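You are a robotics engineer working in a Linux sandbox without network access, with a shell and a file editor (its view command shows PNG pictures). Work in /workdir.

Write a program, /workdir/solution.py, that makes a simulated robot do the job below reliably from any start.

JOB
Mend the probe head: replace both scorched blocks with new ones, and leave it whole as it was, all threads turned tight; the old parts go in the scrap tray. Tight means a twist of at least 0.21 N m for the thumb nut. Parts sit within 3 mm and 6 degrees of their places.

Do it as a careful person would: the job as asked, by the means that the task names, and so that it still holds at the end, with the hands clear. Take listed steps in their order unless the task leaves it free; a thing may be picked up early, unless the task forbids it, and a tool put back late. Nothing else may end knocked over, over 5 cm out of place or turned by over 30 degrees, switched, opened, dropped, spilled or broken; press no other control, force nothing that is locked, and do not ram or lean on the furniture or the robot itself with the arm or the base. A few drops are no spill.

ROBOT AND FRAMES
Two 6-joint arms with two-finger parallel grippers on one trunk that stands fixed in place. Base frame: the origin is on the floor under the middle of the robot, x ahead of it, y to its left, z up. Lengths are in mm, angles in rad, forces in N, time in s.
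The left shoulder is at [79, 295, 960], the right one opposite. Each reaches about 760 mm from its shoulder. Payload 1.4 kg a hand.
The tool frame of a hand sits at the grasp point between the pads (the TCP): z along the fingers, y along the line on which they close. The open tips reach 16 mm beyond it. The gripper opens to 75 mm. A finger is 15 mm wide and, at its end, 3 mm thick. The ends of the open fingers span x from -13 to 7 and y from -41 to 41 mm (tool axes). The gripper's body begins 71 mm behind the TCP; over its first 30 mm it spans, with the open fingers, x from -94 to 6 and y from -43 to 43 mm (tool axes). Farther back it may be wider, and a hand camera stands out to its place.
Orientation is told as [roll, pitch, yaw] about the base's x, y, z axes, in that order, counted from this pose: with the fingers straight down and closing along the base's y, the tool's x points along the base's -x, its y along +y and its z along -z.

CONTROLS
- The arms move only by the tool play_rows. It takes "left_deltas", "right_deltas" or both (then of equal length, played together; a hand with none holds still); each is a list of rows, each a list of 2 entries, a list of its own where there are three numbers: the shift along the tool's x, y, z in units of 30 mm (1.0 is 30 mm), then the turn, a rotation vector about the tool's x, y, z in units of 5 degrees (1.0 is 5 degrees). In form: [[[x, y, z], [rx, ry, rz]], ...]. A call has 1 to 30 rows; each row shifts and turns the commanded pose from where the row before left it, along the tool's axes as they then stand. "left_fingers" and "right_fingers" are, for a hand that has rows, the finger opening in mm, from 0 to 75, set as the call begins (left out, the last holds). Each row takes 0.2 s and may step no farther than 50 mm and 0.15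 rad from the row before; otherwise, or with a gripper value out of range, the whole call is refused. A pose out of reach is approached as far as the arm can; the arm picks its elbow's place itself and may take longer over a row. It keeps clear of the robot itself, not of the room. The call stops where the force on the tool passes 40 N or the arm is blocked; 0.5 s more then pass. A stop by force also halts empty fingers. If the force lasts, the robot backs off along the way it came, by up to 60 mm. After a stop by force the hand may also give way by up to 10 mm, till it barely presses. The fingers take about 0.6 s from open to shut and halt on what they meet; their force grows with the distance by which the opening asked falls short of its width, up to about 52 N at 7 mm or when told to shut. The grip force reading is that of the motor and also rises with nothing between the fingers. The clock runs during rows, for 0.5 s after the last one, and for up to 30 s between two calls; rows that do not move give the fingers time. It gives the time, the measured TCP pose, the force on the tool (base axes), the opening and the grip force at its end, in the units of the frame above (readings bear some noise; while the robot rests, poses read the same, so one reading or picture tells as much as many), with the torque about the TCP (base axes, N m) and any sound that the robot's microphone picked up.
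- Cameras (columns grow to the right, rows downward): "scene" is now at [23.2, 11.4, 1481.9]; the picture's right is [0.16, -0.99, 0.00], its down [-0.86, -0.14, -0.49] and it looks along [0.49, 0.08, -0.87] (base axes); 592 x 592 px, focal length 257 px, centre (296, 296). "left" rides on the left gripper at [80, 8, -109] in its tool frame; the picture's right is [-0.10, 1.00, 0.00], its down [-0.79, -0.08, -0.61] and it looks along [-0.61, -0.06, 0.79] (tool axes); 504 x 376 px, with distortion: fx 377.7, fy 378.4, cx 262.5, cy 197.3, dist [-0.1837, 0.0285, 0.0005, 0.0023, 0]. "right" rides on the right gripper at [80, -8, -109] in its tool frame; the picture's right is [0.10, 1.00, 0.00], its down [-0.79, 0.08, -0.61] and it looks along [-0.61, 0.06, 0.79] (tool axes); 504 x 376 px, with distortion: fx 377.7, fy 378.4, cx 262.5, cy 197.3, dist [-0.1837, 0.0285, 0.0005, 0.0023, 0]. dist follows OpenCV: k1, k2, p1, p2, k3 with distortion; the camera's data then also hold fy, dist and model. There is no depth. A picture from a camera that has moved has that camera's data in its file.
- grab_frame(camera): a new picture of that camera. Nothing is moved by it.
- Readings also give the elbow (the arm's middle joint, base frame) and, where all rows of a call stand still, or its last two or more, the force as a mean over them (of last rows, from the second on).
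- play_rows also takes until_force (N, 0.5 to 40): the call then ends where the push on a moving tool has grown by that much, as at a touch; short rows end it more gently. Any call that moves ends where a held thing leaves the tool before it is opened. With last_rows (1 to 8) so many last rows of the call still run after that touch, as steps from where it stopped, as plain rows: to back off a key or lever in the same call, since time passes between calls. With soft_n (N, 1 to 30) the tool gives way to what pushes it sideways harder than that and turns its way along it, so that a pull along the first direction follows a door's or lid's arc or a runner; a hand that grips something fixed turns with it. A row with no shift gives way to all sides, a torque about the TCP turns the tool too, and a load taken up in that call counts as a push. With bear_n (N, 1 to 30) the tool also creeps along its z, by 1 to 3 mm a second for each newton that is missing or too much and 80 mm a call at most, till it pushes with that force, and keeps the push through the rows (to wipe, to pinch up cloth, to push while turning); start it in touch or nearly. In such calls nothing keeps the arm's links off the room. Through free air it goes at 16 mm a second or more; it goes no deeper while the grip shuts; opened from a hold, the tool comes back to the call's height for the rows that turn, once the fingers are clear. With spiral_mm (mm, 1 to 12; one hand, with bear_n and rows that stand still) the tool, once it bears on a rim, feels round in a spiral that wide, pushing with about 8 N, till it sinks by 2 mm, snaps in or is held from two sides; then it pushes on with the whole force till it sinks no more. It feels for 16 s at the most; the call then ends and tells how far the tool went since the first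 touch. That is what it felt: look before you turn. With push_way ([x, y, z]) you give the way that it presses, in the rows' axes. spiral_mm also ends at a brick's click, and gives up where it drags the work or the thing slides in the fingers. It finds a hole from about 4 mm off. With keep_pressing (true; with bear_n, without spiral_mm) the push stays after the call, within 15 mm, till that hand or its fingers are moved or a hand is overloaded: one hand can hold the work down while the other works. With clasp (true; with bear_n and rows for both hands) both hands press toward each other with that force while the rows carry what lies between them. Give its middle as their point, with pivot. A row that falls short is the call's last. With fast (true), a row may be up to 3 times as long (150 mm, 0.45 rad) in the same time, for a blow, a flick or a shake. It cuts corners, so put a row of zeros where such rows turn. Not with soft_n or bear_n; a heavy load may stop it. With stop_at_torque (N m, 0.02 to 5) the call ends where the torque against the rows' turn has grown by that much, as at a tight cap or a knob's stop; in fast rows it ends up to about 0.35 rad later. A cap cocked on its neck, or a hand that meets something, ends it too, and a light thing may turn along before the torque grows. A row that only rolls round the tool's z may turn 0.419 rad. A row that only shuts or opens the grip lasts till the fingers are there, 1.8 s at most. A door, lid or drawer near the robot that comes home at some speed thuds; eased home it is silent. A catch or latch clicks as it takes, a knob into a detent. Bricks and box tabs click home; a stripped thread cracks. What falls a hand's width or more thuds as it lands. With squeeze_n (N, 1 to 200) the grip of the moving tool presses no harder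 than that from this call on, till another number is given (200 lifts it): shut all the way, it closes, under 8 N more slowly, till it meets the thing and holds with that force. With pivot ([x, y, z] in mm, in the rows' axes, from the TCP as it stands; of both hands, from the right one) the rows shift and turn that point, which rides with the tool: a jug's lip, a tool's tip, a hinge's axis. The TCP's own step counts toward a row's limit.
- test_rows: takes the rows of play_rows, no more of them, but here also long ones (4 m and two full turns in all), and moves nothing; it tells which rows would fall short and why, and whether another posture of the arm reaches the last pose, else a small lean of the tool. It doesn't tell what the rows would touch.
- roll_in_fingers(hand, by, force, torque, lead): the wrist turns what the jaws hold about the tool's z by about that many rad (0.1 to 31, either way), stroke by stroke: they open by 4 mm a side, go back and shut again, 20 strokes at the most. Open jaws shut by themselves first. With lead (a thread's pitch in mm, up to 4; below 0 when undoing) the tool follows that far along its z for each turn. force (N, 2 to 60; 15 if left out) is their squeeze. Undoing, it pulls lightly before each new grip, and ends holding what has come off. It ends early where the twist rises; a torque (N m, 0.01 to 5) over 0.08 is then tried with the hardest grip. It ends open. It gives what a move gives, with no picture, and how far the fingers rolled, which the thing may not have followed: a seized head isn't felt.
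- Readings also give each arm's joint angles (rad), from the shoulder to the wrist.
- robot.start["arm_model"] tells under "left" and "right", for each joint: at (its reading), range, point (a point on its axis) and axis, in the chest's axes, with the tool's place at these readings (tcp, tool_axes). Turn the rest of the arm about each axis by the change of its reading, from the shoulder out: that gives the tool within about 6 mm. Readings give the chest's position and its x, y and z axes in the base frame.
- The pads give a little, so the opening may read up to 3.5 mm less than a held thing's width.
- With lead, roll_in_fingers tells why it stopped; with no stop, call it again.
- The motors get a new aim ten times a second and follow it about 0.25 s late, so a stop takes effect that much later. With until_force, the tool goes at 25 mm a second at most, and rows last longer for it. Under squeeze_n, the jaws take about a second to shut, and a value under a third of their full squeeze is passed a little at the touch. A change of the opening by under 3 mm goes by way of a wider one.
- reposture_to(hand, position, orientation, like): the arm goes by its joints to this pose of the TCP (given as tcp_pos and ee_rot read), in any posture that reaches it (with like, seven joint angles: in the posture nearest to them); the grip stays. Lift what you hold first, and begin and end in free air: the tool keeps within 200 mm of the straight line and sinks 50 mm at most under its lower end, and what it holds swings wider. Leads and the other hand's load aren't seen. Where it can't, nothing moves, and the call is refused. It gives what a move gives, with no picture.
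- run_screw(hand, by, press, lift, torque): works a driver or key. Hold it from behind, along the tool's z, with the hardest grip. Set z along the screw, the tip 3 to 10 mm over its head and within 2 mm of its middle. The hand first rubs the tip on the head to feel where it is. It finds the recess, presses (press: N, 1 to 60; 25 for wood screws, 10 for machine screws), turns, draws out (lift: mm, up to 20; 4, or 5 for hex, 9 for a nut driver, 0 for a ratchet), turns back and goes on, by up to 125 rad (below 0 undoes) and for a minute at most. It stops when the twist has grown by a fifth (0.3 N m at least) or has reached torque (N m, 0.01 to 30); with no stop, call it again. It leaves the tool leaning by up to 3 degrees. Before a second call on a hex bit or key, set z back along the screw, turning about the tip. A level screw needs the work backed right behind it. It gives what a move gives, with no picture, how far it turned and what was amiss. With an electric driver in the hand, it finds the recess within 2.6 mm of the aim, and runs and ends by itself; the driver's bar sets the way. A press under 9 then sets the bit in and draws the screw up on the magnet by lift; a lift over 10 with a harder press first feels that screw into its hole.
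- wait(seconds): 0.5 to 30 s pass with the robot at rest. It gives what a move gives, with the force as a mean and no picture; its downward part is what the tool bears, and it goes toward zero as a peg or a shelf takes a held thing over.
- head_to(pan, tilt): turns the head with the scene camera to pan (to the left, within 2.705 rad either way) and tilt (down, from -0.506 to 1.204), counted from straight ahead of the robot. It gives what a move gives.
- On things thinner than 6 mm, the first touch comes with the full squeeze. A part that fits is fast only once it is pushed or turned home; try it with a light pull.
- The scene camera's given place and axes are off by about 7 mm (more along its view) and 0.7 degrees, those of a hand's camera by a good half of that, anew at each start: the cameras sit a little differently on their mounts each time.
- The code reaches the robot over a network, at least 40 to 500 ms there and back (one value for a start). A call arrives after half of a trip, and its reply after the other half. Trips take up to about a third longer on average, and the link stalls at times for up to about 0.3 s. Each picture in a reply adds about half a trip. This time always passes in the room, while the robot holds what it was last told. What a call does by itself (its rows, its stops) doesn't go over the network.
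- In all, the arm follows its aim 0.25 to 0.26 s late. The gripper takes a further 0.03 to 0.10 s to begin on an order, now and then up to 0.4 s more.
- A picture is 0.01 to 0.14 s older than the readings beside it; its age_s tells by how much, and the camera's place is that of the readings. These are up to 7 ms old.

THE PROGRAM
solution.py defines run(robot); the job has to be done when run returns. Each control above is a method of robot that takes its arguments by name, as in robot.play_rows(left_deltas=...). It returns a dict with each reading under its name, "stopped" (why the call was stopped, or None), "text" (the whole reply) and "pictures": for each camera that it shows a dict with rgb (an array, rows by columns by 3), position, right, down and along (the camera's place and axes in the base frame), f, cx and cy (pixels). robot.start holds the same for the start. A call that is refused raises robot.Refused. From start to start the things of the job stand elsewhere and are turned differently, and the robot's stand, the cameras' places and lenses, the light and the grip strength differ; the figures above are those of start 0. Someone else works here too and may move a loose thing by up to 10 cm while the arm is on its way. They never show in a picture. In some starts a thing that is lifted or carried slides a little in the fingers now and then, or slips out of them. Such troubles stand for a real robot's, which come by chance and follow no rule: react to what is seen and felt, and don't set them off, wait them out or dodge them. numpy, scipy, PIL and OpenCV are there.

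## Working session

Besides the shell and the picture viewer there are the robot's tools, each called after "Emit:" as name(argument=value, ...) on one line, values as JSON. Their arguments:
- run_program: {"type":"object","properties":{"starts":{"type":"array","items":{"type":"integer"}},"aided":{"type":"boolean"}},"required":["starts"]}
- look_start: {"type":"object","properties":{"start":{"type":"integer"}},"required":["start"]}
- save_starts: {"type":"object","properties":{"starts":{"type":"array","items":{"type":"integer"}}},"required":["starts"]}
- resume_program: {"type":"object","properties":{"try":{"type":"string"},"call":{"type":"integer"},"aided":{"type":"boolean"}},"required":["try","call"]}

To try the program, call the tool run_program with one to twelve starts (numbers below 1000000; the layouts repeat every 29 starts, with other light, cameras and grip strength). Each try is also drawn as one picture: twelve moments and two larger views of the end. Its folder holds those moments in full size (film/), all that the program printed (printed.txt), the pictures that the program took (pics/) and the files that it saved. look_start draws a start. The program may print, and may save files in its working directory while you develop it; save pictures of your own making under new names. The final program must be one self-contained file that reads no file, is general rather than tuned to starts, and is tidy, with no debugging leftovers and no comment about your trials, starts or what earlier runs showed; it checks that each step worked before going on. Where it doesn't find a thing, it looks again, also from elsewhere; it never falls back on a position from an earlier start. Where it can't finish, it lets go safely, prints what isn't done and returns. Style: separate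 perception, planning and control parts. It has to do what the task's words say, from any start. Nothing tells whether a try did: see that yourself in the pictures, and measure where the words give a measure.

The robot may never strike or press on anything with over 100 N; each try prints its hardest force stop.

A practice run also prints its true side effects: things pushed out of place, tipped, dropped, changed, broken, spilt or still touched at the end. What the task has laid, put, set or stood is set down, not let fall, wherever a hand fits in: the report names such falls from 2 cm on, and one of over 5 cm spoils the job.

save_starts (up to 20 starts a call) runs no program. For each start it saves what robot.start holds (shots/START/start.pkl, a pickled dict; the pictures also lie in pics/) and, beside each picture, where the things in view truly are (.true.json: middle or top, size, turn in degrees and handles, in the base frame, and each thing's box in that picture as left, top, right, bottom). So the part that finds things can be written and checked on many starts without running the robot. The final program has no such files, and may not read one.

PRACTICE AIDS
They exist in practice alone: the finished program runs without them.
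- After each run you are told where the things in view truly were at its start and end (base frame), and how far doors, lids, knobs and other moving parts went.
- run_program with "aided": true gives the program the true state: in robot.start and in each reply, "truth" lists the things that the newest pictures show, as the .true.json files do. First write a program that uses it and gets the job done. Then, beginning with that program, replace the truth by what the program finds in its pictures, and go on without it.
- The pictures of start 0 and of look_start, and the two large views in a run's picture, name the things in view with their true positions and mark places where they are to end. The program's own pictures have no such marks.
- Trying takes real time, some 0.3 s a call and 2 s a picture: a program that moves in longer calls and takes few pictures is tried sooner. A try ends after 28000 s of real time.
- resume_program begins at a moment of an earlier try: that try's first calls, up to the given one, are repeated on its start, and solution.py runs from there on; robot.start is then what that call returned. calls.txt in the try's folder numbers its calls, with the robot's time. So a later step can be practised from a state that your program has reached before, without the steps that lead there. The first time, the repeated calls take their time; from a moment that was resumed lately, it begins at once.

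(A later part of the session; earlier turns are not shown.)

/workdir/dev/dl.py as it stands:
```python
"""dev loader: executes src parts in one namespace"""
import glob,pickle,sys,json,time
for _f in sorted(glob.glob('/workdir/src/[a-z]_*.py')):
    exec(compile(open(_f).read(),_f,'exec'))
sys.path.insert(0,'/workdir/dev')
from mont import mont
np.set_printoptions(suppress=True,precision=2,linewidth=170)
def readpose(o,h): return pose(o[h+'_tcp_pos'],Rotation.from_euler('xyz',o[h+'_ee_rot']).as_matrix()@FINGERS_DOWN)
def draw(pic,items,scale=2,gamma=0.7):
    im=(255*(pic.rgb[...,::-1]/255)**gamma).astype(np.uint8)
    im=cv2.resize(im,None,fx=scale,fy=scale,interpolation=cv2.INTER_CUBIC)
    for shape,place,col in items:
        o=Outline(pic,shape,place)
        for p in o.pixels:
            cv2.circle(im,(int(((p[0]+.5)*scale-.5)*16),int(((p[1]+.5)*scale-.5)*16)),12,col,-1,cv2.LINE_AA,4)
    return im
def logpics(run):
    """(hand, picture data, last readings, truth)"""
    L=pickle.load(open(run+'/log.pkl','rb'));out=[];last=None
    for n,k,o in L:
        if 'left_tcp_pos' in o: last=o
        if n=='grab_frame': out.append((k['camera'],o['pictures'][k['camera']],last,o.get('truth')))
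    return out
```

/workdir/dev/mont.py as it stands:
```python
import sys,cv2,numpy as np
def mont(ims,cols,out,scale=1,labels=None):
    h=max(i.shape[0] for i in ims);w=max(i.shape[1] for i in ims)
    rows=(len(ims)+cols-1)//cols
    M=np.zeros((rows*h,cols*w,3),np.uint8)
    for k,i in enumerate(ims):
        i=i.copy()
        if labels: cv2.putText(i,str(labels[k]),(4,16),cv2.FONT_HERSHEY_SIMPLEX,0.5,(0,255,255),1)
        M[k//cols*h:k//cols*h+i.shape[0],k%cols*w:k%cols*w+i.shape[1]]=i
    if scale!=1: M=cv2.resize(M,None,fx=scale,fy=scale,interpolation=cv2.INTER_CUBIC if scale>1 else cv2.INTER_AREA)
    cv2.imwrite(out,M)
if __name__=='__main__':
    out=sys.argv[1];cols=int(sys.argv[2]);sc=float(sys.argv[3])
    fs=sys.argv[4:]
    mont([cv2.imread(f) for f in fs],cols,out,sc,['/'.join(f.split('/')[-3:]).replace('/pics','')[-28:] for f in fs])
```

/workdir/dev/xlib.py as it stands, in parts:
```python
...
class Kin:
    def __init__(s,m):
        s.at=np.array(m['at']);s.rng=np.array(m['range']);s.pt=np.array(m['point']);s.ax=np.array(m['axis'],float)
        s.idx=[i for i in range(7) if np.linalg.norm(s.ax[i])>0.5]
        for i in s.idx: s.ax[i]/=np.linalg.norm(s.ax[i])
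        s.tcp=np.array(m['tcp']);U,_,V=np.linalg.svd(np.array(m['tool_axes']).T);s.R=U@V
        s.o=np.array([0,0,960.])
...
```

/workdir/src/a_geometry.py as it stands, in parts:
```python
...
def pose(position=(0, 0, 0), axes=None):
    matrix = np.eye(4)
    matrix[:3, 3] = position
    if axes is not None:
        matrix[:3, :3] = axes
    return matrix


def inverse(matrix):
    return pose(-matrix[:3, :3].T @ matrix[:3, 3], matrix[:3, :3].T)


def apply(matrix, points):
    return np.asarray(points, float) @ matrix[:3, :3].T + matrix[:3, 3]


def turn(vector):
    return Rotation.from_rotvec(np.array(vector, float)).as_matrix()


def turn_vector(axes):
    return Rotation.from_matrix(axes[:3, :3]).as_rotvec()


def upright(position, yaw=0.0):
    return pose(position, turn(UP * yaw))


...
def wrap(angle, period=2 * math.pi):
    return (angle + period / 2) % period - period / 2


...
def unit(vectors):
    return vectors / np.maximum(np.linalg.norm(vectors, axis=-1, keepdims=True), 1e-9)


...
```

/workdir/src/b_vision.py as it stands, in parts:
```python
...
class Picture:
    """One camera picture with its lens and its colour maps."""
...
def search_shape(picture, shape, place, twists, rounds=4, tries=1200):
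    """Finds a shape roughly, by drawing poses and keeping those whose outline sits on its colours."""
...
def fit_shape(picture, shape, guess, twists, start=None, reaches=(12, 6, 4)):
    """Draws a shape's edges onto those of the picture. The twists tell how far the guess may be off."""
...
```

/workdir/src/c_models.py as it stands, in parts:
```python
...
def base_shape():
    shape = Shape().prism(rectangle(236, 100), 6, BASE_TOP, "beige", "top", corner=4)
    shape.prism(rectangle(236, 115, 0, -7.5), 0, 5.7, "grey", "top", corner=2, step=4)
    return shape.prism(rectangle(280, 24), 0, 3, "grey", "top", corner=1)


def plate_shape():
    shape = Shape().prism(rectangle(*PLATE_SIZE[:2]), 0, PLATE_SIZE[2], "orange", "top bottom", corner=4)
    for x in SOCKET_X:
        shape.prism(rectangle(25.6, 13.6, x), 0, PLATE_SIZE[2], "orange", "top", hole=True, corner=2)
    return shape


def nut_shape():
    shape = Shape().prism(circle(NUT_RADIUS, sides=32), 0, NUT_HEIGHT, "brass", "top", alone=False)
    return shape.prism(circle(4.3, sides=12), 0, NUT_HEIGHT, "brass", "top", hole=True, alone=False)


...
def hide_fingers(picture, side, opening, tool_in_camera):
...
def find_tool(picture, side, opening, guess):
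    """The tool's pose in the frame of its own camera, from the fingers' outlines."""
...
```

```bash
cd /workdir
cat > src/e_kinematics.py <<'E'
# =============================================================================
# Planning, part 1: the arms' kinematics, and how their readings differ from the truth
# =============================================================================


def spins(axis, angles):
    """Turn matrices about one axis, for an array of angles."""
    cross = np.cross(np.eye(3), axis)
    angles = np.asarray(angles)[..., None, None]
    return np.eye(3) + np.sin(angles) * cross + (1 - np.cos(angles)) * (cross @ cross)


def rotate(axes, vectors):
    return (axes @ np.asarray(vectors)[..., None])[..., 0]


def angle_about(axis, start, end):
    flat = (start * end).sum(-1) - (start * axis).sum(-1) * (end * axis).sum(-1)
    return np.arctan2((np.cross(start, end) * axis).sum(-1), flat)


def hand_pose(position, yaw, tilt=0.0):
    """Fingers down and pointing along the yaw by the tilt; they close level, across the yaw."""
    return pose(position, turn(UP * yaw) @ turn([0, -tilt, 0]) @ FINGERS_DOWN)


class Linkage:
    """One arm's chain: a swivel, three parallel joints, and a wrist of two crossing ones."""

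    def __init__(self, model, chest):
        self.used = [i for i, axis in enumerate(model["axis"]) if np.linalg.norm(axis) > 0.5]
        self.home = np.array(model["at"])[self.used]
        self.limits = np.array(model["range"])[self.used]
        self.points = apply(chest, np.array(model["point"])[self.used])
        self.axes = unit(np.array(model["axis"])[self.used] @ chest[:3, :3].T)
        self.tool = chest @ pose(model["tcp"], Rotation.from_matrix(np.transpose(model["tool_axes"])).as_matrix())
        self.wrist = self.points[5] + self.axes[5] * (self.axes[5] @ (self.points[4] - self.points[5]))
        self.shoulder = self.points[0]

    def chain(self, joints):
        """The tool's pose, and a point on each joint's axis with that axis, for rows of joint angles."""
        joints = np.asarray(joints)
        axes, shift = np.eye(3), np.zeros(3)
        points, ways = [], []
        for i in range(6):
            step = spins(self.axes[i], joints[..., i] - self.home[i])
            shift = shift + rotate(axes, self.points[i] - step @ self.points[i])
            axes = axes @ step
            points.append(axes @ self.points[i] + shift)
            ways.append(axes @ self.axes[i])
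        tool = np.tile(np.eye(4), joints.shape[:-1] + (1, 1))
        tool[..., :3, :3], tool[..., :3, 3] = axes @ self.tool[:3, :3], axes @ self.tool[:3, 3] + shift
        return tool, np.stack(points, -2), np.stack(ways, -2)

    def solve(self, tools):
        """Joint angles for rows of tool poses, and how far each lies inside the joints' ranges (rad)."""
        swivel, normal = self.axes[0], self.axes[1]
        change = tools[..., :3, :3] @ self.tool[:3, :3].T
        wrist = tools[..., :3, 3] + change @ (self.wrist - self.tool[:3, 3]) - self.shoulder
        first = angle_about(swivel, self.wrist - self.shoulder, wrist)
        change, wrist = spins(swivel, -first) @ change, rotate(spins(swivel, -first), wrist) + self.shoulder
        last_axis = change @ self.axes[5]
        sense = np.sign(np.cross(normal, self.axes[5]) @ self.axes[4])
        pitch = angle_about(normal, self.axes[4], sense * np.cross(normal, last_axis))
        change = spins(normal, -pitch) @ change
        fifth = angle_about(self.axes[4], self.axes[5], change @ self.axes[5])
        sixth = angle_about(self.axes[5], self.axes[4], spins(self.axes[4], -fifth) @ change @ self.axes[4])
        span = wrist - spins(normal, pitch) @ (self.wrist - self.points[3]) - self.points[1]
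        upper, fore = self.points[2] - self.points[1], self.points[3] - self.points[2]
        bend = ((span ** 2).sum(-1) - upper @ upper - fore @ fore) / (2 * np.linalg.norm(upper) * np.linalg.norm(fore))
        rest = angle_about(normal, upper, fore)
        third = np.sign(rest) * np.arccos(np.clip(bend, -1, 1)) - rest
        second = angle_about(normal, upper + spins(normal, third) @ fore, span)
        joints = self.home + np.stack([first, second, third, pitch - second - third, fifth, sixth], -1)
        middle = self.limits.mean(axis=1)
        joints = middle + wrap(joints - middle)
        room = np.minimum(joints - self.limits[:, 0], self.limits[:, 1] - joints)
        room[..., 2] = np.minimum(room[..., 2], 0.4 * np.arccos(np.clip(bend, -1, 1)) - np.maximum(bend - 1, 0) * 5)
        return joints, room.min(axis=-1)


class Calibration:
    """Learns from pictures how the tool's true pose differs from its readings, over all postures."""

    SCATTER = np.r_[[0.9] * 3, [0.2 * DEG] * 3]

    def __init__(self, linkage):
        self.linkage = linkage
        size = self.features(linkage.home).shape[-1]
        self.information, self.evidence, self.weights = np.eye(size), np.zeros(size), np.zeros(size)

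    def features(self, joints):
        """The error (shift, turn) at the tool for each cause: joint offsets, sag, the tool's and the arm's mount."""
        tool, points, ways = self.linkage.chain(joints)
        place, axes = tool[..., None, :3, 3], np.swapaxes(tool[..., :3, :3], -1, -2)
        joint = np.concatenate([np.cross(ways, place - points), ways], -1)
        world, none = np.broadcast_to(np.eye(3), axes.shape), np.zeros(axes.shape)
        causes = [joint * np.array([1, 1, 1.5, 2.5, 2.5, 3])[:, None] * DEG, joint * joint[..., 2:3] / 400 * DEG,
                  np.concatenate([axes, none], -1), np.concatenate([none, axes], -1) * 0.3 * DEG,
                  np.concatenate([world, none], -1) * 8,
                  np.concatenate([np.cross(world, place - [400, 0, 780]), world], -1) * DEG]
        return np.swapaxes(np.concatenate(causes, -2), -1, -2)

    def error(self, joints):
        return self.features(joints) @ self.weights

    def doubt(self, joints):
        features = self.features(joints)
        return features @ np.linalg.solve(self.information, features.T) + np.diag(self.SCATTER ** 2)

    def learn(self, joints, error, information):
        features = self.features(joints)
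        trust = np.linalg.solve(np.eye(6) + information @ np.diag(self.SCATTER ** 2), information)
        self.information += features.T @ trust @ features
        self.evidence += features.T @ trust @ error
        self.weights = np.linalg.solve(self.information, self.evidence)


def corrected(tools, errors):
    """Poses moved by errors (shift, turn about the pose's own origin) given in the base's axes."""
    tools = np.array(tools)
    tools[..., :3, 3] += errors[..., :3]
    spin = Rotation.from_rotvec(errors[..., 3:].reshape(-1, 3)).as_matrix().reshape(tools[..., :3, :3].shape)
    tools[..., :3, :3] = spin @ tools[..., :3, :3]
    return tools


def difference(target, start):
    """The error (shift, turn) that takes one pose to another."""
    return np.r_[target[:3, 3] - start[:3, 3], turn_vector(target[:3, :3] @ start[:3, :3].T)]


def straight(start, end, step=20.0, angle=0.1):
    """Poses on the straight way to the end, without the start."""
    change = difference(end, start)
    count = max(1, math.ceil(max(np.linalg.norm(change[:3]) / step, np.linalg.norm(change[3:]) / angle)))
    return corrected(np.tile(start, (count, 1, 1)), np.outer(np.arange(1, count + 1) / count, change))
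E
cat > src/g_arm.py <<'E'
# =============================================================================
# Control, part 1: moving one arm and keeping track of where its hand truly is
# =============================================================================

ROW_SHIFT, ROW_TURN, ROWS_PER_CALL = 30.0, 5 * DEG, 30


class Trouble(Exception):
    """A step did not work out."""


class Link:
    """The robot, with its newest readings."""

    def __init__(self, robot):
        self.robot, self.readings = robot, robot.start

    def call(self, name, **arguments):
        try:
            reply = getattr(self.robot, name)(**arguments)
        except self.robot.Refused as refusal:
            raise Trouble(f"{name} was refused: {refusal}") from refusal
        if "left_tcp_pos" in reply:
            self.readings = reply
        return reply

    def picture(self, camera):
        return self.call("grab_frame", camera=camera)["pictures"][camera]


class Arm:
    """One arm. Poses are true ones in the base frame, unless they are called read or commanded."""

    def __init__(self, link, side):
        self.link, self.side = link, side
        start = link.robot.start
        chest = pose(start["chest position"], Rotation.from_matrix(np.transpose(start["chest axes"])).as_matrix())
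        self.linkage = Linkage(start["arm_model"][side], chest)
        self.calibration = Calibration(self.linkage)
        self.command = self.read()
        self.tool_in_camera = inverse(Picture(start["pictures"][side]).given_pose) @ self.read()
        self.cast = (0.0, 0.0)
        self.local_error, self.local_place = np.zeros(6), self.read()

    def reading(self, name):
        return np.array(self.link.readings[f"{self.side}_{name}"], float)

    def joints(self):
        return self.reading("joint angles")[self.linkage.used]

    def opening(self):
        return float(self.reading("gripper_width"))

    def read(self):
        axes = Rotation.from_euler("xyz", self.reading("ee_rot")).as_matrix() @ FINGERS_DOWN
        return pose(self.reading("tcp_pos"), axes)

    def error(self, joints, read):
        """The calibration's error, with what the last picture showed beyond it while the hand stays near."""
        far = (np.linalg.norm(read[..., :3, 3] - self.local_place[:3, 3], axis=-1) / 120
               + np.linalg.norm(read[..., :3, :3] - self.local_place[:3, :3], axis=(-1, -2)))
        return self.calibration.error(joints) + np.exp(-far ** 2)[..., None] * self.local_error

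    def where(self):
        return corrected(self.read(), self.error(self.joints(), self.read()))

    def aim(self, targets):
        """For true poses: the poses to command, their joint angles, and the room left in the joints."""
        read = np.array(targets)
        for _ in range(3):
            read = corrected(targets, -self.error(self.linkage.solve(read)[0], read))
        return (read, *self.linkage.solve(read))

    def camera(self):
        return self.where() @ inverse(self.tool_in_camera)

    def look(self):
        picture = Picture(self.link.picture(self.side), self.cast)
        hide_fingers(picture, self.side, self.opening(), self.tool_in_camera)
        return picture

    def doubt(self, factor=1.0):
        """How far off the hand's pose may be, as twists in the camera's frame."""
        columns = np.linalg.cholesky(self.calibration.doubt(self.joints())) * factor
        axes = self.camera()[:3, :3].T
        shifts, turns = axes @ columns[:3], axes @ columns[3:]
        return np.vstack([shifts + np.cross(self.tool_in_camera[:3, 3], turns.T).T, turns])

    def fix_on(self, picture, shape, place):
        """Finds the hand's true pose from a picture of a shape whose place is known. Tells whether it could."""
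        guess, twists = inverse(self.camera()) @ place, self.doubt(1.5)
        fit = fit_shape(picture, shape, guess, twists)
        if fit.support < 0.62 or np.abs(twists[3:]).max() > DEG:
            other = fit_shape(picture, shape, guess, twists, search_shape(picture, shape, guess, twists))
            fit = max(fit, other, key=lambda each: each.support)
        if fit.support < 0.45 or fit.count < 25:
            return False
        error = difference(place @ inverse(fit.place) @ self.tool_in_camera, self.read())
        scale = np.linalg.inv(np.linalg.cholesky(self.calibration.doubt(self.joints())) * 1.5)
        self.calibration.learn(self.joints(), error, scale.T @ (fit.information - np.eye(6)) @ scale)
        self.local_error, self.local_place = error - self.calibration.error(self.joints()), self.read()
        return True

    def play(self, commands, fingers=None, rest=0, **options):
        """Runs the commanded pose through the given ones. Gives the reason if that ended early, else None."""
        commands = list(commands)
        commands += [commands[-1] if commands else self.command] * rest
        for first in range(0, len(commands), ROWS_PER_CALL):
            rows = []
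            for command in commands[first:first + ROWS_PER_CALL]:
                step = inverse(self.command) @ command
                rows.append([(step[:3, 3] / ROW_SHIFT).tolist(), (turn_vector(step) / ROW_TURN).tolist()])
                self.command = command
            arguments = {f"{self.side}_deltas": rows, **options}
            if fingers is not None:
                arguments[f"{self.side}_fingers"] = float(fingers)
            reply = self.link.call("play_rows", **arguments)
            if reply["stopped"] or "out of reach" in reply["text"]:
                self.command = self.read()
                return reply["stopped"] or "out of reach"
        return None

    def move(self, target, step=20.0, **options):
        return self.play(straight(self.command, self.aim(target)[0], step), **options)

    def nudge(self, change, step=20.0, **options):
        """Moves the commanded pose by a shift and a turn, whatever the hand is doing."""
        change = np.r_[change, 0, 0, 0][:6]
        return self.play(straight(self.command, corrected(self.command, change), step), **options)

    def settle(self, target, within=0.7, angle=0.6 * DEG, tries=6):
        """Leads the command on until the hand, which trails it, is at the target. Only for free air."""
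        for _ in range(tries):
            miss = difference(target, self.where())
            if np.linalg.norm(miss[:3]) < within and np.linalg.norm(miss[3:]) < angle:
                return True
            if self.nudge(miss * 0.9):
                return False
        return False

    def set_fingers(self, opening, **options):
        return self.play([], fingers=opening, rest=1, **options)
E
cat > dev/rec.py <<'E'
"""dev: recording wrapper"""
import pickle
class Rec:
    def __init__(s,r): s.r=r;s.start=r.start;s.Refused=r.Refused;s.log=[('start',{},r.start)]
    def __getattr__(s,n):
        def f(**k):
            o=getattr(s.r,n)(**k);s.log.append((n,k,o));return o
        return f
    def save(s): pickle.dump(s.log,open('log.pkl','wb'))
def extra(o):
    skip=('clock','left_','right_','chest','head pan','left joints','right joints')
    return ' | '.join(l for l in o['text'].split('\n') if not l.startswith(skip))
E
cat > dev/x1.py <<'E'
from dl import *
from rec import *
def head(plate=True,nuts=(0,1)):
    S=base_shape()
    if plate: S.add(plate_shape(),pose([0,0,33]))
    for i in nuts: S.add(nut_shape(),pose([STUD_X[i],0,41]))
    return S
def st(a,tag=''):
    o=a.link.readings
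    print(f'[{len(a.link.robot.log)-1}] {tag} t={o["clock"]} lag',difference(a.read(),a.command)[:3],difference(a.read(),a.command)[3:]/DEG,'F',a.reading('ft_force'),'T',a.reading('torque'),'w',a.opening(),a.reading('grasp_force'),extra(o))
def tool(a):
    pic=Picture(a.link.picture(a.side));f=find_tool(pic,a.side,a.opening(),a.tool_in_camera);a.tool_in_camera=f.place;print('tool',f.support)
def truth(a,name):
    t=a.link.call('grab_frame',camera=a.side)['truth']
    return [(x['centre'],x['yaw'],x['tilt']) for x in t if x['name']==name]
def jmove(a,T):
    q0=a.joints();q1=a.aim(T)[1];n=int(np.abs(q1-q0).max()/.07)+2
    return a.play(a.linkage.chain(np.linspace(q0,q1,n+1)[1:])[0])
E
cat > solution.py <<'E'
import sys; sys.path.insert(0,'/workdir/dev')
from x1 import *
def run(robot):
    robot=Rec(robot)
    try: go(robot)
    finally: robot.save()
def go(robot):
    link=Link(robot);L,R=Arm(link,'left'),Arm(link,'right')
    q,room=R.linkage.solve(R.read());print(q-R.joints(),room)
    F=upright([388.9,35.4,720],-45*DEG);S=head()
    print(jmove(L,hand_pose([200,330,990],10*DEG)));st(L)
    print(jmove(R,hand_pose([200,-330,990],-10*DEG)));st(R)
    link.picture('scene')
    a=L
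    jmove(a,hand_pose([260,130,930],-20*DEG));tool(a)
    for p,y in(([-60,-40,130],-10),([-40,-10,100],20),([-94,0,90],-37)):
        jmove(a,hand_pose(apply(F,p),y*DEG));print(a.fix_on(a.look(),S,F),a.local_error)
    T=hand_pose(apply(F,[-94,0,80]),-37*DEG);a.move(T);st(a)
    for ax in range(3):
        p0=a.read()[:3,3];out=[]
        for d in [.5]*7+[-.5]*14+[.5]*7:
            a.nudge(np.eye(3)[ax]*d);out.append((a.read()[:3,3]-p0)[ax])
        print('steps',ax,np.array(out).round(1))
    T=hand_pose(apply(F,[-94,0,62]),-37*DEG)
    a.move(T,fingers=44);a.fix_on(a.look(),S,F);print(a.settle(T));a.fix_on(a.look(),S,F);print(difference(T,a.where()));st(a)
    for i in range(12):
        a.nudge([0,0,-1]);st(a,f'z={a.where()[2,3]-720:.1f}')
    a.fix_on(a.look(),S,F);print('z seen',a.where()[2,3]-720)
    a.move(T);print(a.settle(T));st(a)
    for k in range(4):
        o=link.call('roll_in_fingers',hand='left',by=-6.28,force=25,lead=-1.25);a.command=a.read();st(a,f'z={a.where()[2,3]-720:.1f}');print(truth(a,'thumb nut'))
        if a.opening()<32: break
E
```

```text
(no output)
```

Emit:
run_program(starts=[14], aided=true)

```text
start 14: the program ran to its end; ended at 192 s after 119 calls; force stops 0; side effects: none; picture: runs/007_start14/film.png
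truly, at the start (base frame, mm): guard plate middle [389.0, 35.0, 757.0], turned -45.0 degrees; probe block middle [521.0, -176.0, 743.0], turned -31.0 degrees; probe block middle [375.0, 49.0, 747.0], turned -45.0 degrees; probe block middle [581.0, -170.0, 743.0], turned 40.0 degrees; probe block middle [429.0, -5.0, 747.0], turned -45.0 degrees; thumb nut middle [322.0, 102.0, 769.0], turned -45.0 degrees; thumb nut middle [455.0, -31.0, 769.0], turned -45.0 degrees; scorched block middle [349.0, 76.0, 747.0], turned -45.0 degrees; scorched block middle [402.0, 22.0, 747.0], turned -45.0 degrees; scrap tray top [246.0, 232.0, 724.0], turned -29.0 degrees; scrap tray middle [246.0, 232.0, 735.0], turned -29.0 degrees; leaflet middle [550.0, 282.0, 853.0], turned -48.0 degrees; green spares tray middle [554.0, -188.0, 728.0], turned -56.0 degrees
truly, at the end (base frame, mm): guard plate middle [389.0, 35.0, 757.0], turned -45.0 degrees; probe block middle [521.0, -176.0, 743.0], turned -31.0 degrees; probe block middle [375.0, 49.0, 747.0], turned -45.0 degrees; probe block middle [581.0, -170.0, 743.0], turned 40.0 degrees; probe block middle [429.0, -5.0, 747.0], turned -45.0 degrees; thumb nut middle [322.0, 102.0, 772.0], turned -141.0 degrees; thumb nut middle [455.0, -31.0, 769.0], turned -45.0 degrees; scorched block middle [349.0, 76.0, 747.0], turned -45.0 degrees; scorched block middle [402.0, 22.0, 747.0], turned -45.0 degrees; scrap tray top [246.0, 232.0, 724.0], turned -29.0 degrees; scrap tray middle [246.0, 232.0, 735.0], turned -29.0 degrees; leaflet middle [550.0, 282.0, 853.0], turned -48.0 degrees; green spares tray middle [554.0, -188.0, 728.0], turned -56.0 degrees
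truly, parts that move: mailer right back ear turns from 90 (shut) to 0 (open) degrees: 0 at the start, 0 to 0 on the way, 0 at the end; mailer right outer wall turns from 90 (shut) to 0 (open) degrees: 0 at the start, 0 to 0 on the way, 0 at the end; mailer right lid wing turns from 90 (shut) to 0 (open) degrees: 0 at the start, 0 to 0 on the way, 0 at the end
 1.5  0.2 -1.4 -0.8 -1.1 -1.2 -1.6 -2.3 -2.4 -3.4 -3.4 -3.4 -3.1 -2.9 -2.6 -1.6 -0.3]
steps 1 [ 0.4  1.1  1.5  1.6  3.3  3.3  3.7  3.7  3.5  3.5  2.2  2.2  1.4  1.4  0.8 -0.6 -0.7 -0.7 -1.6 -1.6 -1.7 -1.8 -1.9 -1.2 -1.2 -1.2 -1.2  0.4]
steps 2 [ 0.1  0.2  0.6  0.6  1.6  1.6  2.3  2.3  2.4  1.6  1.6  0.9  0.9  0.9  0.7  0.3 -0.4 -0.5 -1.4 -1.3 -1.9 -1.9 -1.7 -1.6 -1.2 -1.2 -0.9 -0.9]
True
[ 0.18 -0.03 -0.28  0.    0.    0.  ]
[100]  t=101.5 lag [0.   0.65 1.26] [-0.15  0.03  0.11] F [-0.4 -0.5  1.5] T [0.01 0.01 0.01] w 44.1 0.1 
[101] z=61.3 t=102.8 lag [-0.1   0.25  1.26] [-0.04  0.09  0.  ] F [-1.2  0.2  1.8] T [ 0.02 -0.02 -0.01] w 44.1 0.1 
[102] z=59.9 t=103.8 lag [-0.1   0.45  0.86] [-0.01  0.14  0.12] F [-0.7 -0.1  1.1] T [0.04 0.06 0.  ] w 44.1 0.1 
[103] z=59.7 t=104.7 lag [ 0.   -0.25  1.66] [-0.11 -0.    0.  ] F [-0.1  0.   1. ] T [ 0.02  0.02 -0.05] w 44.1 0.0 
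[104] z=58.7 t=105.6 lag [-0.1  -0.15  1.66] [-0.11 -0.    0.  ] F [0.7 1.1 3.2] T [0.04 0.01 0.02] w 44.1 0.1 
[105] z=58.5 t=106.5 lag [0.2  0.35 2.46] [-0.15  0.03  0.11] F [-1.5  1.3  4. ] T [ 0.03 -0.05  0.03] w 44.1 0.1 
[106] z=58.2 t=107.4 lag [-0.3   0.25  3.16] [-0.04  0.09  0.  ] F [-1.7  0.5  7.1] T [ 0.13 -0.1   0.03] w 44.1 0.0 
[107] z=57.9 t=108.3 lag [0.1  0.75 3.76] [0.06 0.23 0.12] F [-1.6  1.3  9.3] T [ 0.08 -0.08 -0.09] w 44.1 0.0 
[108] z=57.9 t=109.3 lag [0.1  0.75 4.86] [0.12 0.32 0.12] F [-1.1  0.5 10.1] T [ 0.15 -0.11  0.01] w 44.1 0.1 
[109] z=57.7 t=110.2 lag [0.   0.85 5.56] [0.12 0.32 0.12] F [-1.3  0.1 12.6] T [ 0.11 -0.17 -0.03] w 44.1 0.0 
[110] z=57.5 t=111.2 lag [-0.4   0.45  6.36] [0.12 0.32 0.  ] F [ 2.1 -0.9 15.4] T [ 0.13 -0.07 -0.02] w 44.1 0.1 
[111] z=57.2 t=112.1 lag [-0.3   0.95  7.06] [0.12 0.32 0.12] F [ 2.3 -1.5 18. ] T [ 0.19 -0.11 -0.02] w 44.1 0.0 
[112] z=56.9 t=113.0 lag [-0.4   0.95  7.76] [0.19 0.42 0.12] F [-0.1 -0.8 18.8] T [ 0.13 -0.11  0.01] w 44.1 0.1 
z seen 58.45017719836619
True
[115]  t=115.2 lag [ 0.31  0.31 -1.02] [ 0.01  0.03 -0.24] F [ 0.2  0.  -0.4] T [-0.03  0.02  0.02] w 44.1 0.0 
[116] z=71.6 t=152.9 lag [0. 0. 0.] [0. 0. 0.] F [ 0.2 -0.1  0.6] T [0.   0.   0.01] w 45.2 0.1 fingers rolled: -6.283 | strokes: 4
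[([322.0, 102.0, 771.0], -52.0, 0), ([455.0, -31.0, 769.0], -45.0, 0)]
[118] z=79.4 t=191.7 lag [0. 0. 0.] [0. 0. 0.] F [-1.5  0.   0.2] T [ 0.02 -0.02  0.02] w 0.0 26.3 fingers rolled: -4.887 | strokes: 3 | stopped: the grip shut on nothing
[([322.0, 102.0, 772.0], -141.0, 0), ([455.0, -31.0, 769.0], -45.0, 0)]
```

```bash
cd /workdir; cat $(ls -d runs/*|tail -1)/printed.txt | head -c 7000
```

```text
[ 0. -0. -0. -0.  0. -0.] 0.2652667872936616
None
[1]  t=2.3 lag [1.1  1.39 0.  ] [ 0.25 -0.07 -0.2 ] F [-1.2  0.4 -0.4] T [ 0.    0.02 -0.02] w 74.9 0.0 
None
[2]  t=5.4 lag [ 3.4   0.21 -0.8 ] [-0.13 -0.09 -0.2 ] F [ 0.7 -0.3  2.1] T [-0.03 -0.05 -0.01] w 74.9 0.1 
tool 0.867835183713511
True [ 0.05 -0.06  0.03  0.    0.   -0.  ]
True [-0.38 -0.73 -0.05  0.   -0.   -0.  ]
True [ 0.27  0.08 -0.4   0.    0.    0.  ]
[12]  t=20.6 lag [0.2  0.91 1.26] [0.01 0.03 0.38] F [-1.9  0.5  0.7] T [-0.03 -0.02  0.02] w 74.9 0.0 
steps 0 [ 0.   1.1  1.   1.5  1.5  2.9  3.3  3.4  3.4  2.6  1.5  1.5  0.2 -1.4 -0.8 -1.1 -1.2 -1.6 -2.3 -2.4 -3.4 -3.4 -3.4 -3.1 -2.9 -2.6 -1.6 -0.3]
steps 1 [ 0.4  1.1  1.5  1.6  3.3  3.3  3.7  3.7  3.5  3.5  2.2  2.2  1.4  1.4  0.8 -0.6 -0.7 -0.7 -1.6 -1.6 -1.7 -1.8 -1.9 -1.2 -1.2 -1.2 -1.2  0.4]
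steps 2 [ 0.1  0.2  0.6  0.6  1.6  1.6  2.3  2.3  2.4  1.6  1.6  0.9  0.9  0.9  0.7  0.3 -0.4 -0.5 -1.4 -1.3 -1.9 -1.9 -1.7 -1.6 -1.2 -1.2 -0.9 -0.9]
True
[ 0.18 -0.03 -0.28  0.    0.    0.  ]
[100]  t=101.5 lag [0.   0.65 1.26] [-0.15  0.03  0.11] F [-0.4 -0.5  1.5] T [0.01 0.01 0.01] w 44.1 0.1 
[101] z=61.3 t=102.8 lag [-0.1   0.25  1.26] [-0.04  0.09  0.  ] F [-1.2  0.2  1.8] T [ 0.02 -0.02 -0.01] w 44.1 0.1 
[102] z=59.9 t=103.8 lag [-0.1   0.45  0.86] [-0.01  0.14  0.12] F [-0.7 -0.1  1.1] T [0.04 0.06 0.  ] w 44.1 0.1 
[103] z=59.7 t=104.7 lag [ 0.   -0.25  1.66] [-0.11 -0.    0.  ] F [-0.1  0.   1. ] T [ 0.02  0.02 -0.05] w 44.1 0.0 
[104] z=58.7 t=105.6 lag [-0.1  -0.15  1.66] [-0.11 -0.    0.  ] F [0.7 1.1 3.2] T [0.04 0.01 0.02] w 44.1 0.1 
[105] z=58.5 t=106.5 lag [0.2  0.35 2.46] [-0.15  0.03  0.11] F [-1.5  1.3  4. ] T [ 0.03 -0.05  0.03] w 44.1 0.1 
[106] z=58.2 t=107.4 lag [-0.3   0.25  3.16] [-0.04  0.09  0.  ] F [-1.7  0.5  7.1] T [ 0.13 -0.1   0.03] w 44.1 0.0 
[107] z=57.9 t=108.3 lag [0.1  0.75 3.76] [0.06 0.23 0.12] F [-1.6  1.3  9.3] T [ 0.08 -0.08 -0.09] w 44.1 0.0 
[108] z=57.9 t=109.3 lag [0.1  0.75 4.86] [0.12 0.32 0.12] F [-1.1  0.5 10.1] T [ 0.15 -0.11  0.01] w 44.1 0.1 
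[109] z=57.7 t=110.2 lag [0.   0.85 5.56] [0.12 0.32 0.12] F [-1.3  0.1 12.6] T [ 0.11 -0.17 -0.03] w 44.1 0.0 
[110] z=57.5 t=111.2 lag [-0.4   0.45  6.36] [0.12 0.32 0.  ] F [ 2.1 -0.9 15.4] T [ 0.13 -0.07 -0.02] w 44.1 0.1 
[111] z=57.2 t=112.1 lag [-0.3   0.95  7.06] [0.12 0.32 0.12] F [ 2.3 -1.5 18. ] T [ 0.19 -0.11 -0.02] w 44.1 0.0 
[112] z=56.9 t=113.0 lag [-0.4   0.95  7.76] [0.19 0.42 0.12] F [-0.1 -0.8 18.8] T [ 0.13 -0.11  0.01] w 44.1 0.1 
z seen 58.45017719836619
True
[115]  t=115.2 lag [ 0.31  0.31 -1.02] [ 0.01  0.03 -0.24] F [ 0.2  0.  -0.4] T [-0.03  0.02  0.02] w 44.1 0.0 
[116] z=71.6 t=152.9 lag [0. 0. 0.] [0. 0. 0.] F [ 0.2 -0.1  0.6] T [0.   0.   0.01] w 45.2 0.1 fingers rolled: -6.283 | strokes: 4
[([322.0, 102.0, 771.0], -52.0, 0), ([455.0, -31.0, 769.0], -45.0, 0)]
[118] z=79.4 t=191.7 lag [0. 0. 0.] [0. 0. 0.] F [-1.5  0.   0.2] T [ 0.02 -0.02  0.02] w 0.0 26.3 fingers rolled: -4.887 | strokes: 3 | stopped: the grip shut on nothing
[([322.0, 102.0, 772.0], -141.0, 0), ([455.0, -31.0, 769.0], -45.0, 0)]
```

```bash
cd /workdir; ls -la . src dev runs; cat solution.py
```

```text
.:
total 44
drwxr-xr-x  9 agent agent 4096 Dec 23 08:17 .
drwxr-xr-x 22 root  root  4096 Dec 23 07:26 ..
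drwxr-xr-x  3 agent agent 4096 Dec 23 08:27 dev
drwxr-xr-x  2 agent agent 4096 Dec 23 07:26 pics
drwxr-xr-x  9 agent agent 4096 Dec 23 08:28 runs
drwxr-xr-x 31 agent agent 4096 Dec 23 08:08 shots
-rw-r--r--  1 agent agent 1558 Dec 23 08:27 solution.py
drwxr-xr-x  2 agent agent 4096 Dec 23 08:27 src
drwxr-xr-x  3 agent agent 4096 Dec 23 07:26 start0
drwxr-xr-x  2 agent agent 4096 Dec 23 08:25 v

dev:
total 68
drwxr-xr-x 3 agent agent 4096 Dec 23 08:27 .
drwxr-xr-x 9 agent agent 4096 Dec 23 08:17 ..
drwxr-xr-x 2 agent agent 4096 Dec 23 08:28 __pycache__
-rw-r--r-- 1 agent agent 2457 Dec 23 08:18 ba.py
-rw-r--r-- 1 agent agent 1124 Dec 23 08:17 dl.py
-rw-r--r-- 1 agent agent  625 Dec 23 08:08 layouts.py
-rw-r--r-- 1 agent agent  802 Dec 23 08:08 mont.py
-rw-r--r-- 1 agent agent  513 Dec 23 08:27 rec.py
-rw-r--r-- 1 agent agent  995 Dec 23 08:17 t1.py
-rw-r--r-- 1 agent agent  207 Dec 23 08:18 t2.py
-rw-r--r-- 1 agent agent 1457 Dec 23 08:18 t3.py
-rw-r--r-- 1 agent agent 1306 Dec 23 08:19 t4.py
-rw-r--r-- 1 agent agent 3575 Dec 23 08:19 t5.py
-rw-r--r-- 1 agent agent 1468 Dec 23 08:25 t6.py
-rw-r--r-- 1 agent agent 1786 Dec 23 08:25 t7.py
-rw-r--r-- 1 agent agent  945 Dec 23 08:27 x1.py
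-rw-r--r-- 1 agent agent 3502 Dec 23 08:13 xlib.py

runs:
total 36
drwxr-xr-x 9 agent agent 4096 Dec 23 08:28 .
drwxr-xr-x 9 agent agent 4096 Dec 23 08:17 ..
drwxr-xr-x 4 agent agent 4096 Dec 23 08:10 003_start0
drwxr-xr-x 4 agent agent 4096 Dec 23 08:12 004_start14
drwxr-xr-x 4 agent agent 4096 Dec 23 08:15 005_start23
drwxr-xr-x 4 agent agent 4096 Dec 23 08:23 006_start1
drwxr-xr-x 4 agent agent 4096 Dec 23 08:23 006_start14
drwxr-xr-x 4 agent agent 4096 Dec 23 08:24 006_start4
drwxr-xr-x 4 agent agent 4096 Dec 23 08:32 007_start14

src:
total 48
drwxr-xr-x 2 agent agent  4096 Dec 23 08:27 .
drwxr-xr-x 9 agent agent  4096 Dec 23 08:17 ..
-rw-r--r-- 1 agent agent  2114 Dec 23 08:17 a_geometry.py
-rw-r--r-- 1 agent agent 15041 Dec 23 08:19 b_vision.py
-rw-r--r-- 1 agent agent  3879 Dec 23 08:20 c_models.py
-rw-r--r-- 1 agent agent  7266 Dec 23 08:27 e_kinematics.py
-rw-r--r-- 1 agent agent  6629 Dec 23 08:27 g_arm.py
import sys; sys.path.insert(0,'/workdir/dev')
from x1 import *
def run(robot):
    robot=Rec(robot)
    try: go(robot)
    finally: robot.save()
def go(robot):
    link=Link(robot);L,R=Arm(link,'left'),Arm(link,'right')
    q,room=R.linkage.solve(R.read());print(q-R.joints(),room)
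    F=upright([388.9,35.4,720],-45*DEG);S=head()
    print(jmove(L,hand_pose([200,330,990],10*DEG)));st(L)
    print(jmove(R,hand_pose([200,-330,990],-10*DEG)));st(R)
    link.picture('scene')
    a=L
    jmove(a,hand_pose([260,130,930],-20*DEG));tool(a)
    for p,y in(([-60,-40,130],-10),([-40,-10,100],20),([-94,0,90],-37)):
        jmove(a,hand_pose(apply(F,p),y*DEG));print(a.fix_on(a.look(),S,F),a.local_error)
    T=hand_pose(apply(F,[-94,0,80]),-37*DEG);a.move(T);st(a)
    for ax in range(3):
        p0=a.read()[:3,3];out=[]
        for d in [.5]*7+[-.5]*14+[.5]*7:
            a.nudge(np.eye(3)[ax]*d);out.append((a.read()[:3,3]-p0)[ax])
        print('steps',ax,np.array(out).round(1))
    T=hand_pose(apply(F,[-94,0,62]),-37*DEG)
    a.move(T,fingers=44);a.fix_on(a.look(),S,F);print(a.settle(T));a.fix_on(a.look(),S,F);print(difference(T,a.where()));st(a)
    for i in range(12):
        a.nudge([0,0,-1]);st(a,f'z={a.where()[2,3]-720:.1f}')
    a.fix_on(a.look(),S,F);print('z seen',a.where()[2,3]-720)
    a.move(T);print(a.settle(T));st(a)
    for k in range(4):
        o=link.call('roll_in_fingers',hand='left',by=-6.28,force=25,lead=-1.25);a.command=a.read();st(a,f'z={a.where()[2,3]-720:.1f}');print(truth(a,'thumb nut'))
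        if a.opening()<32: break
```

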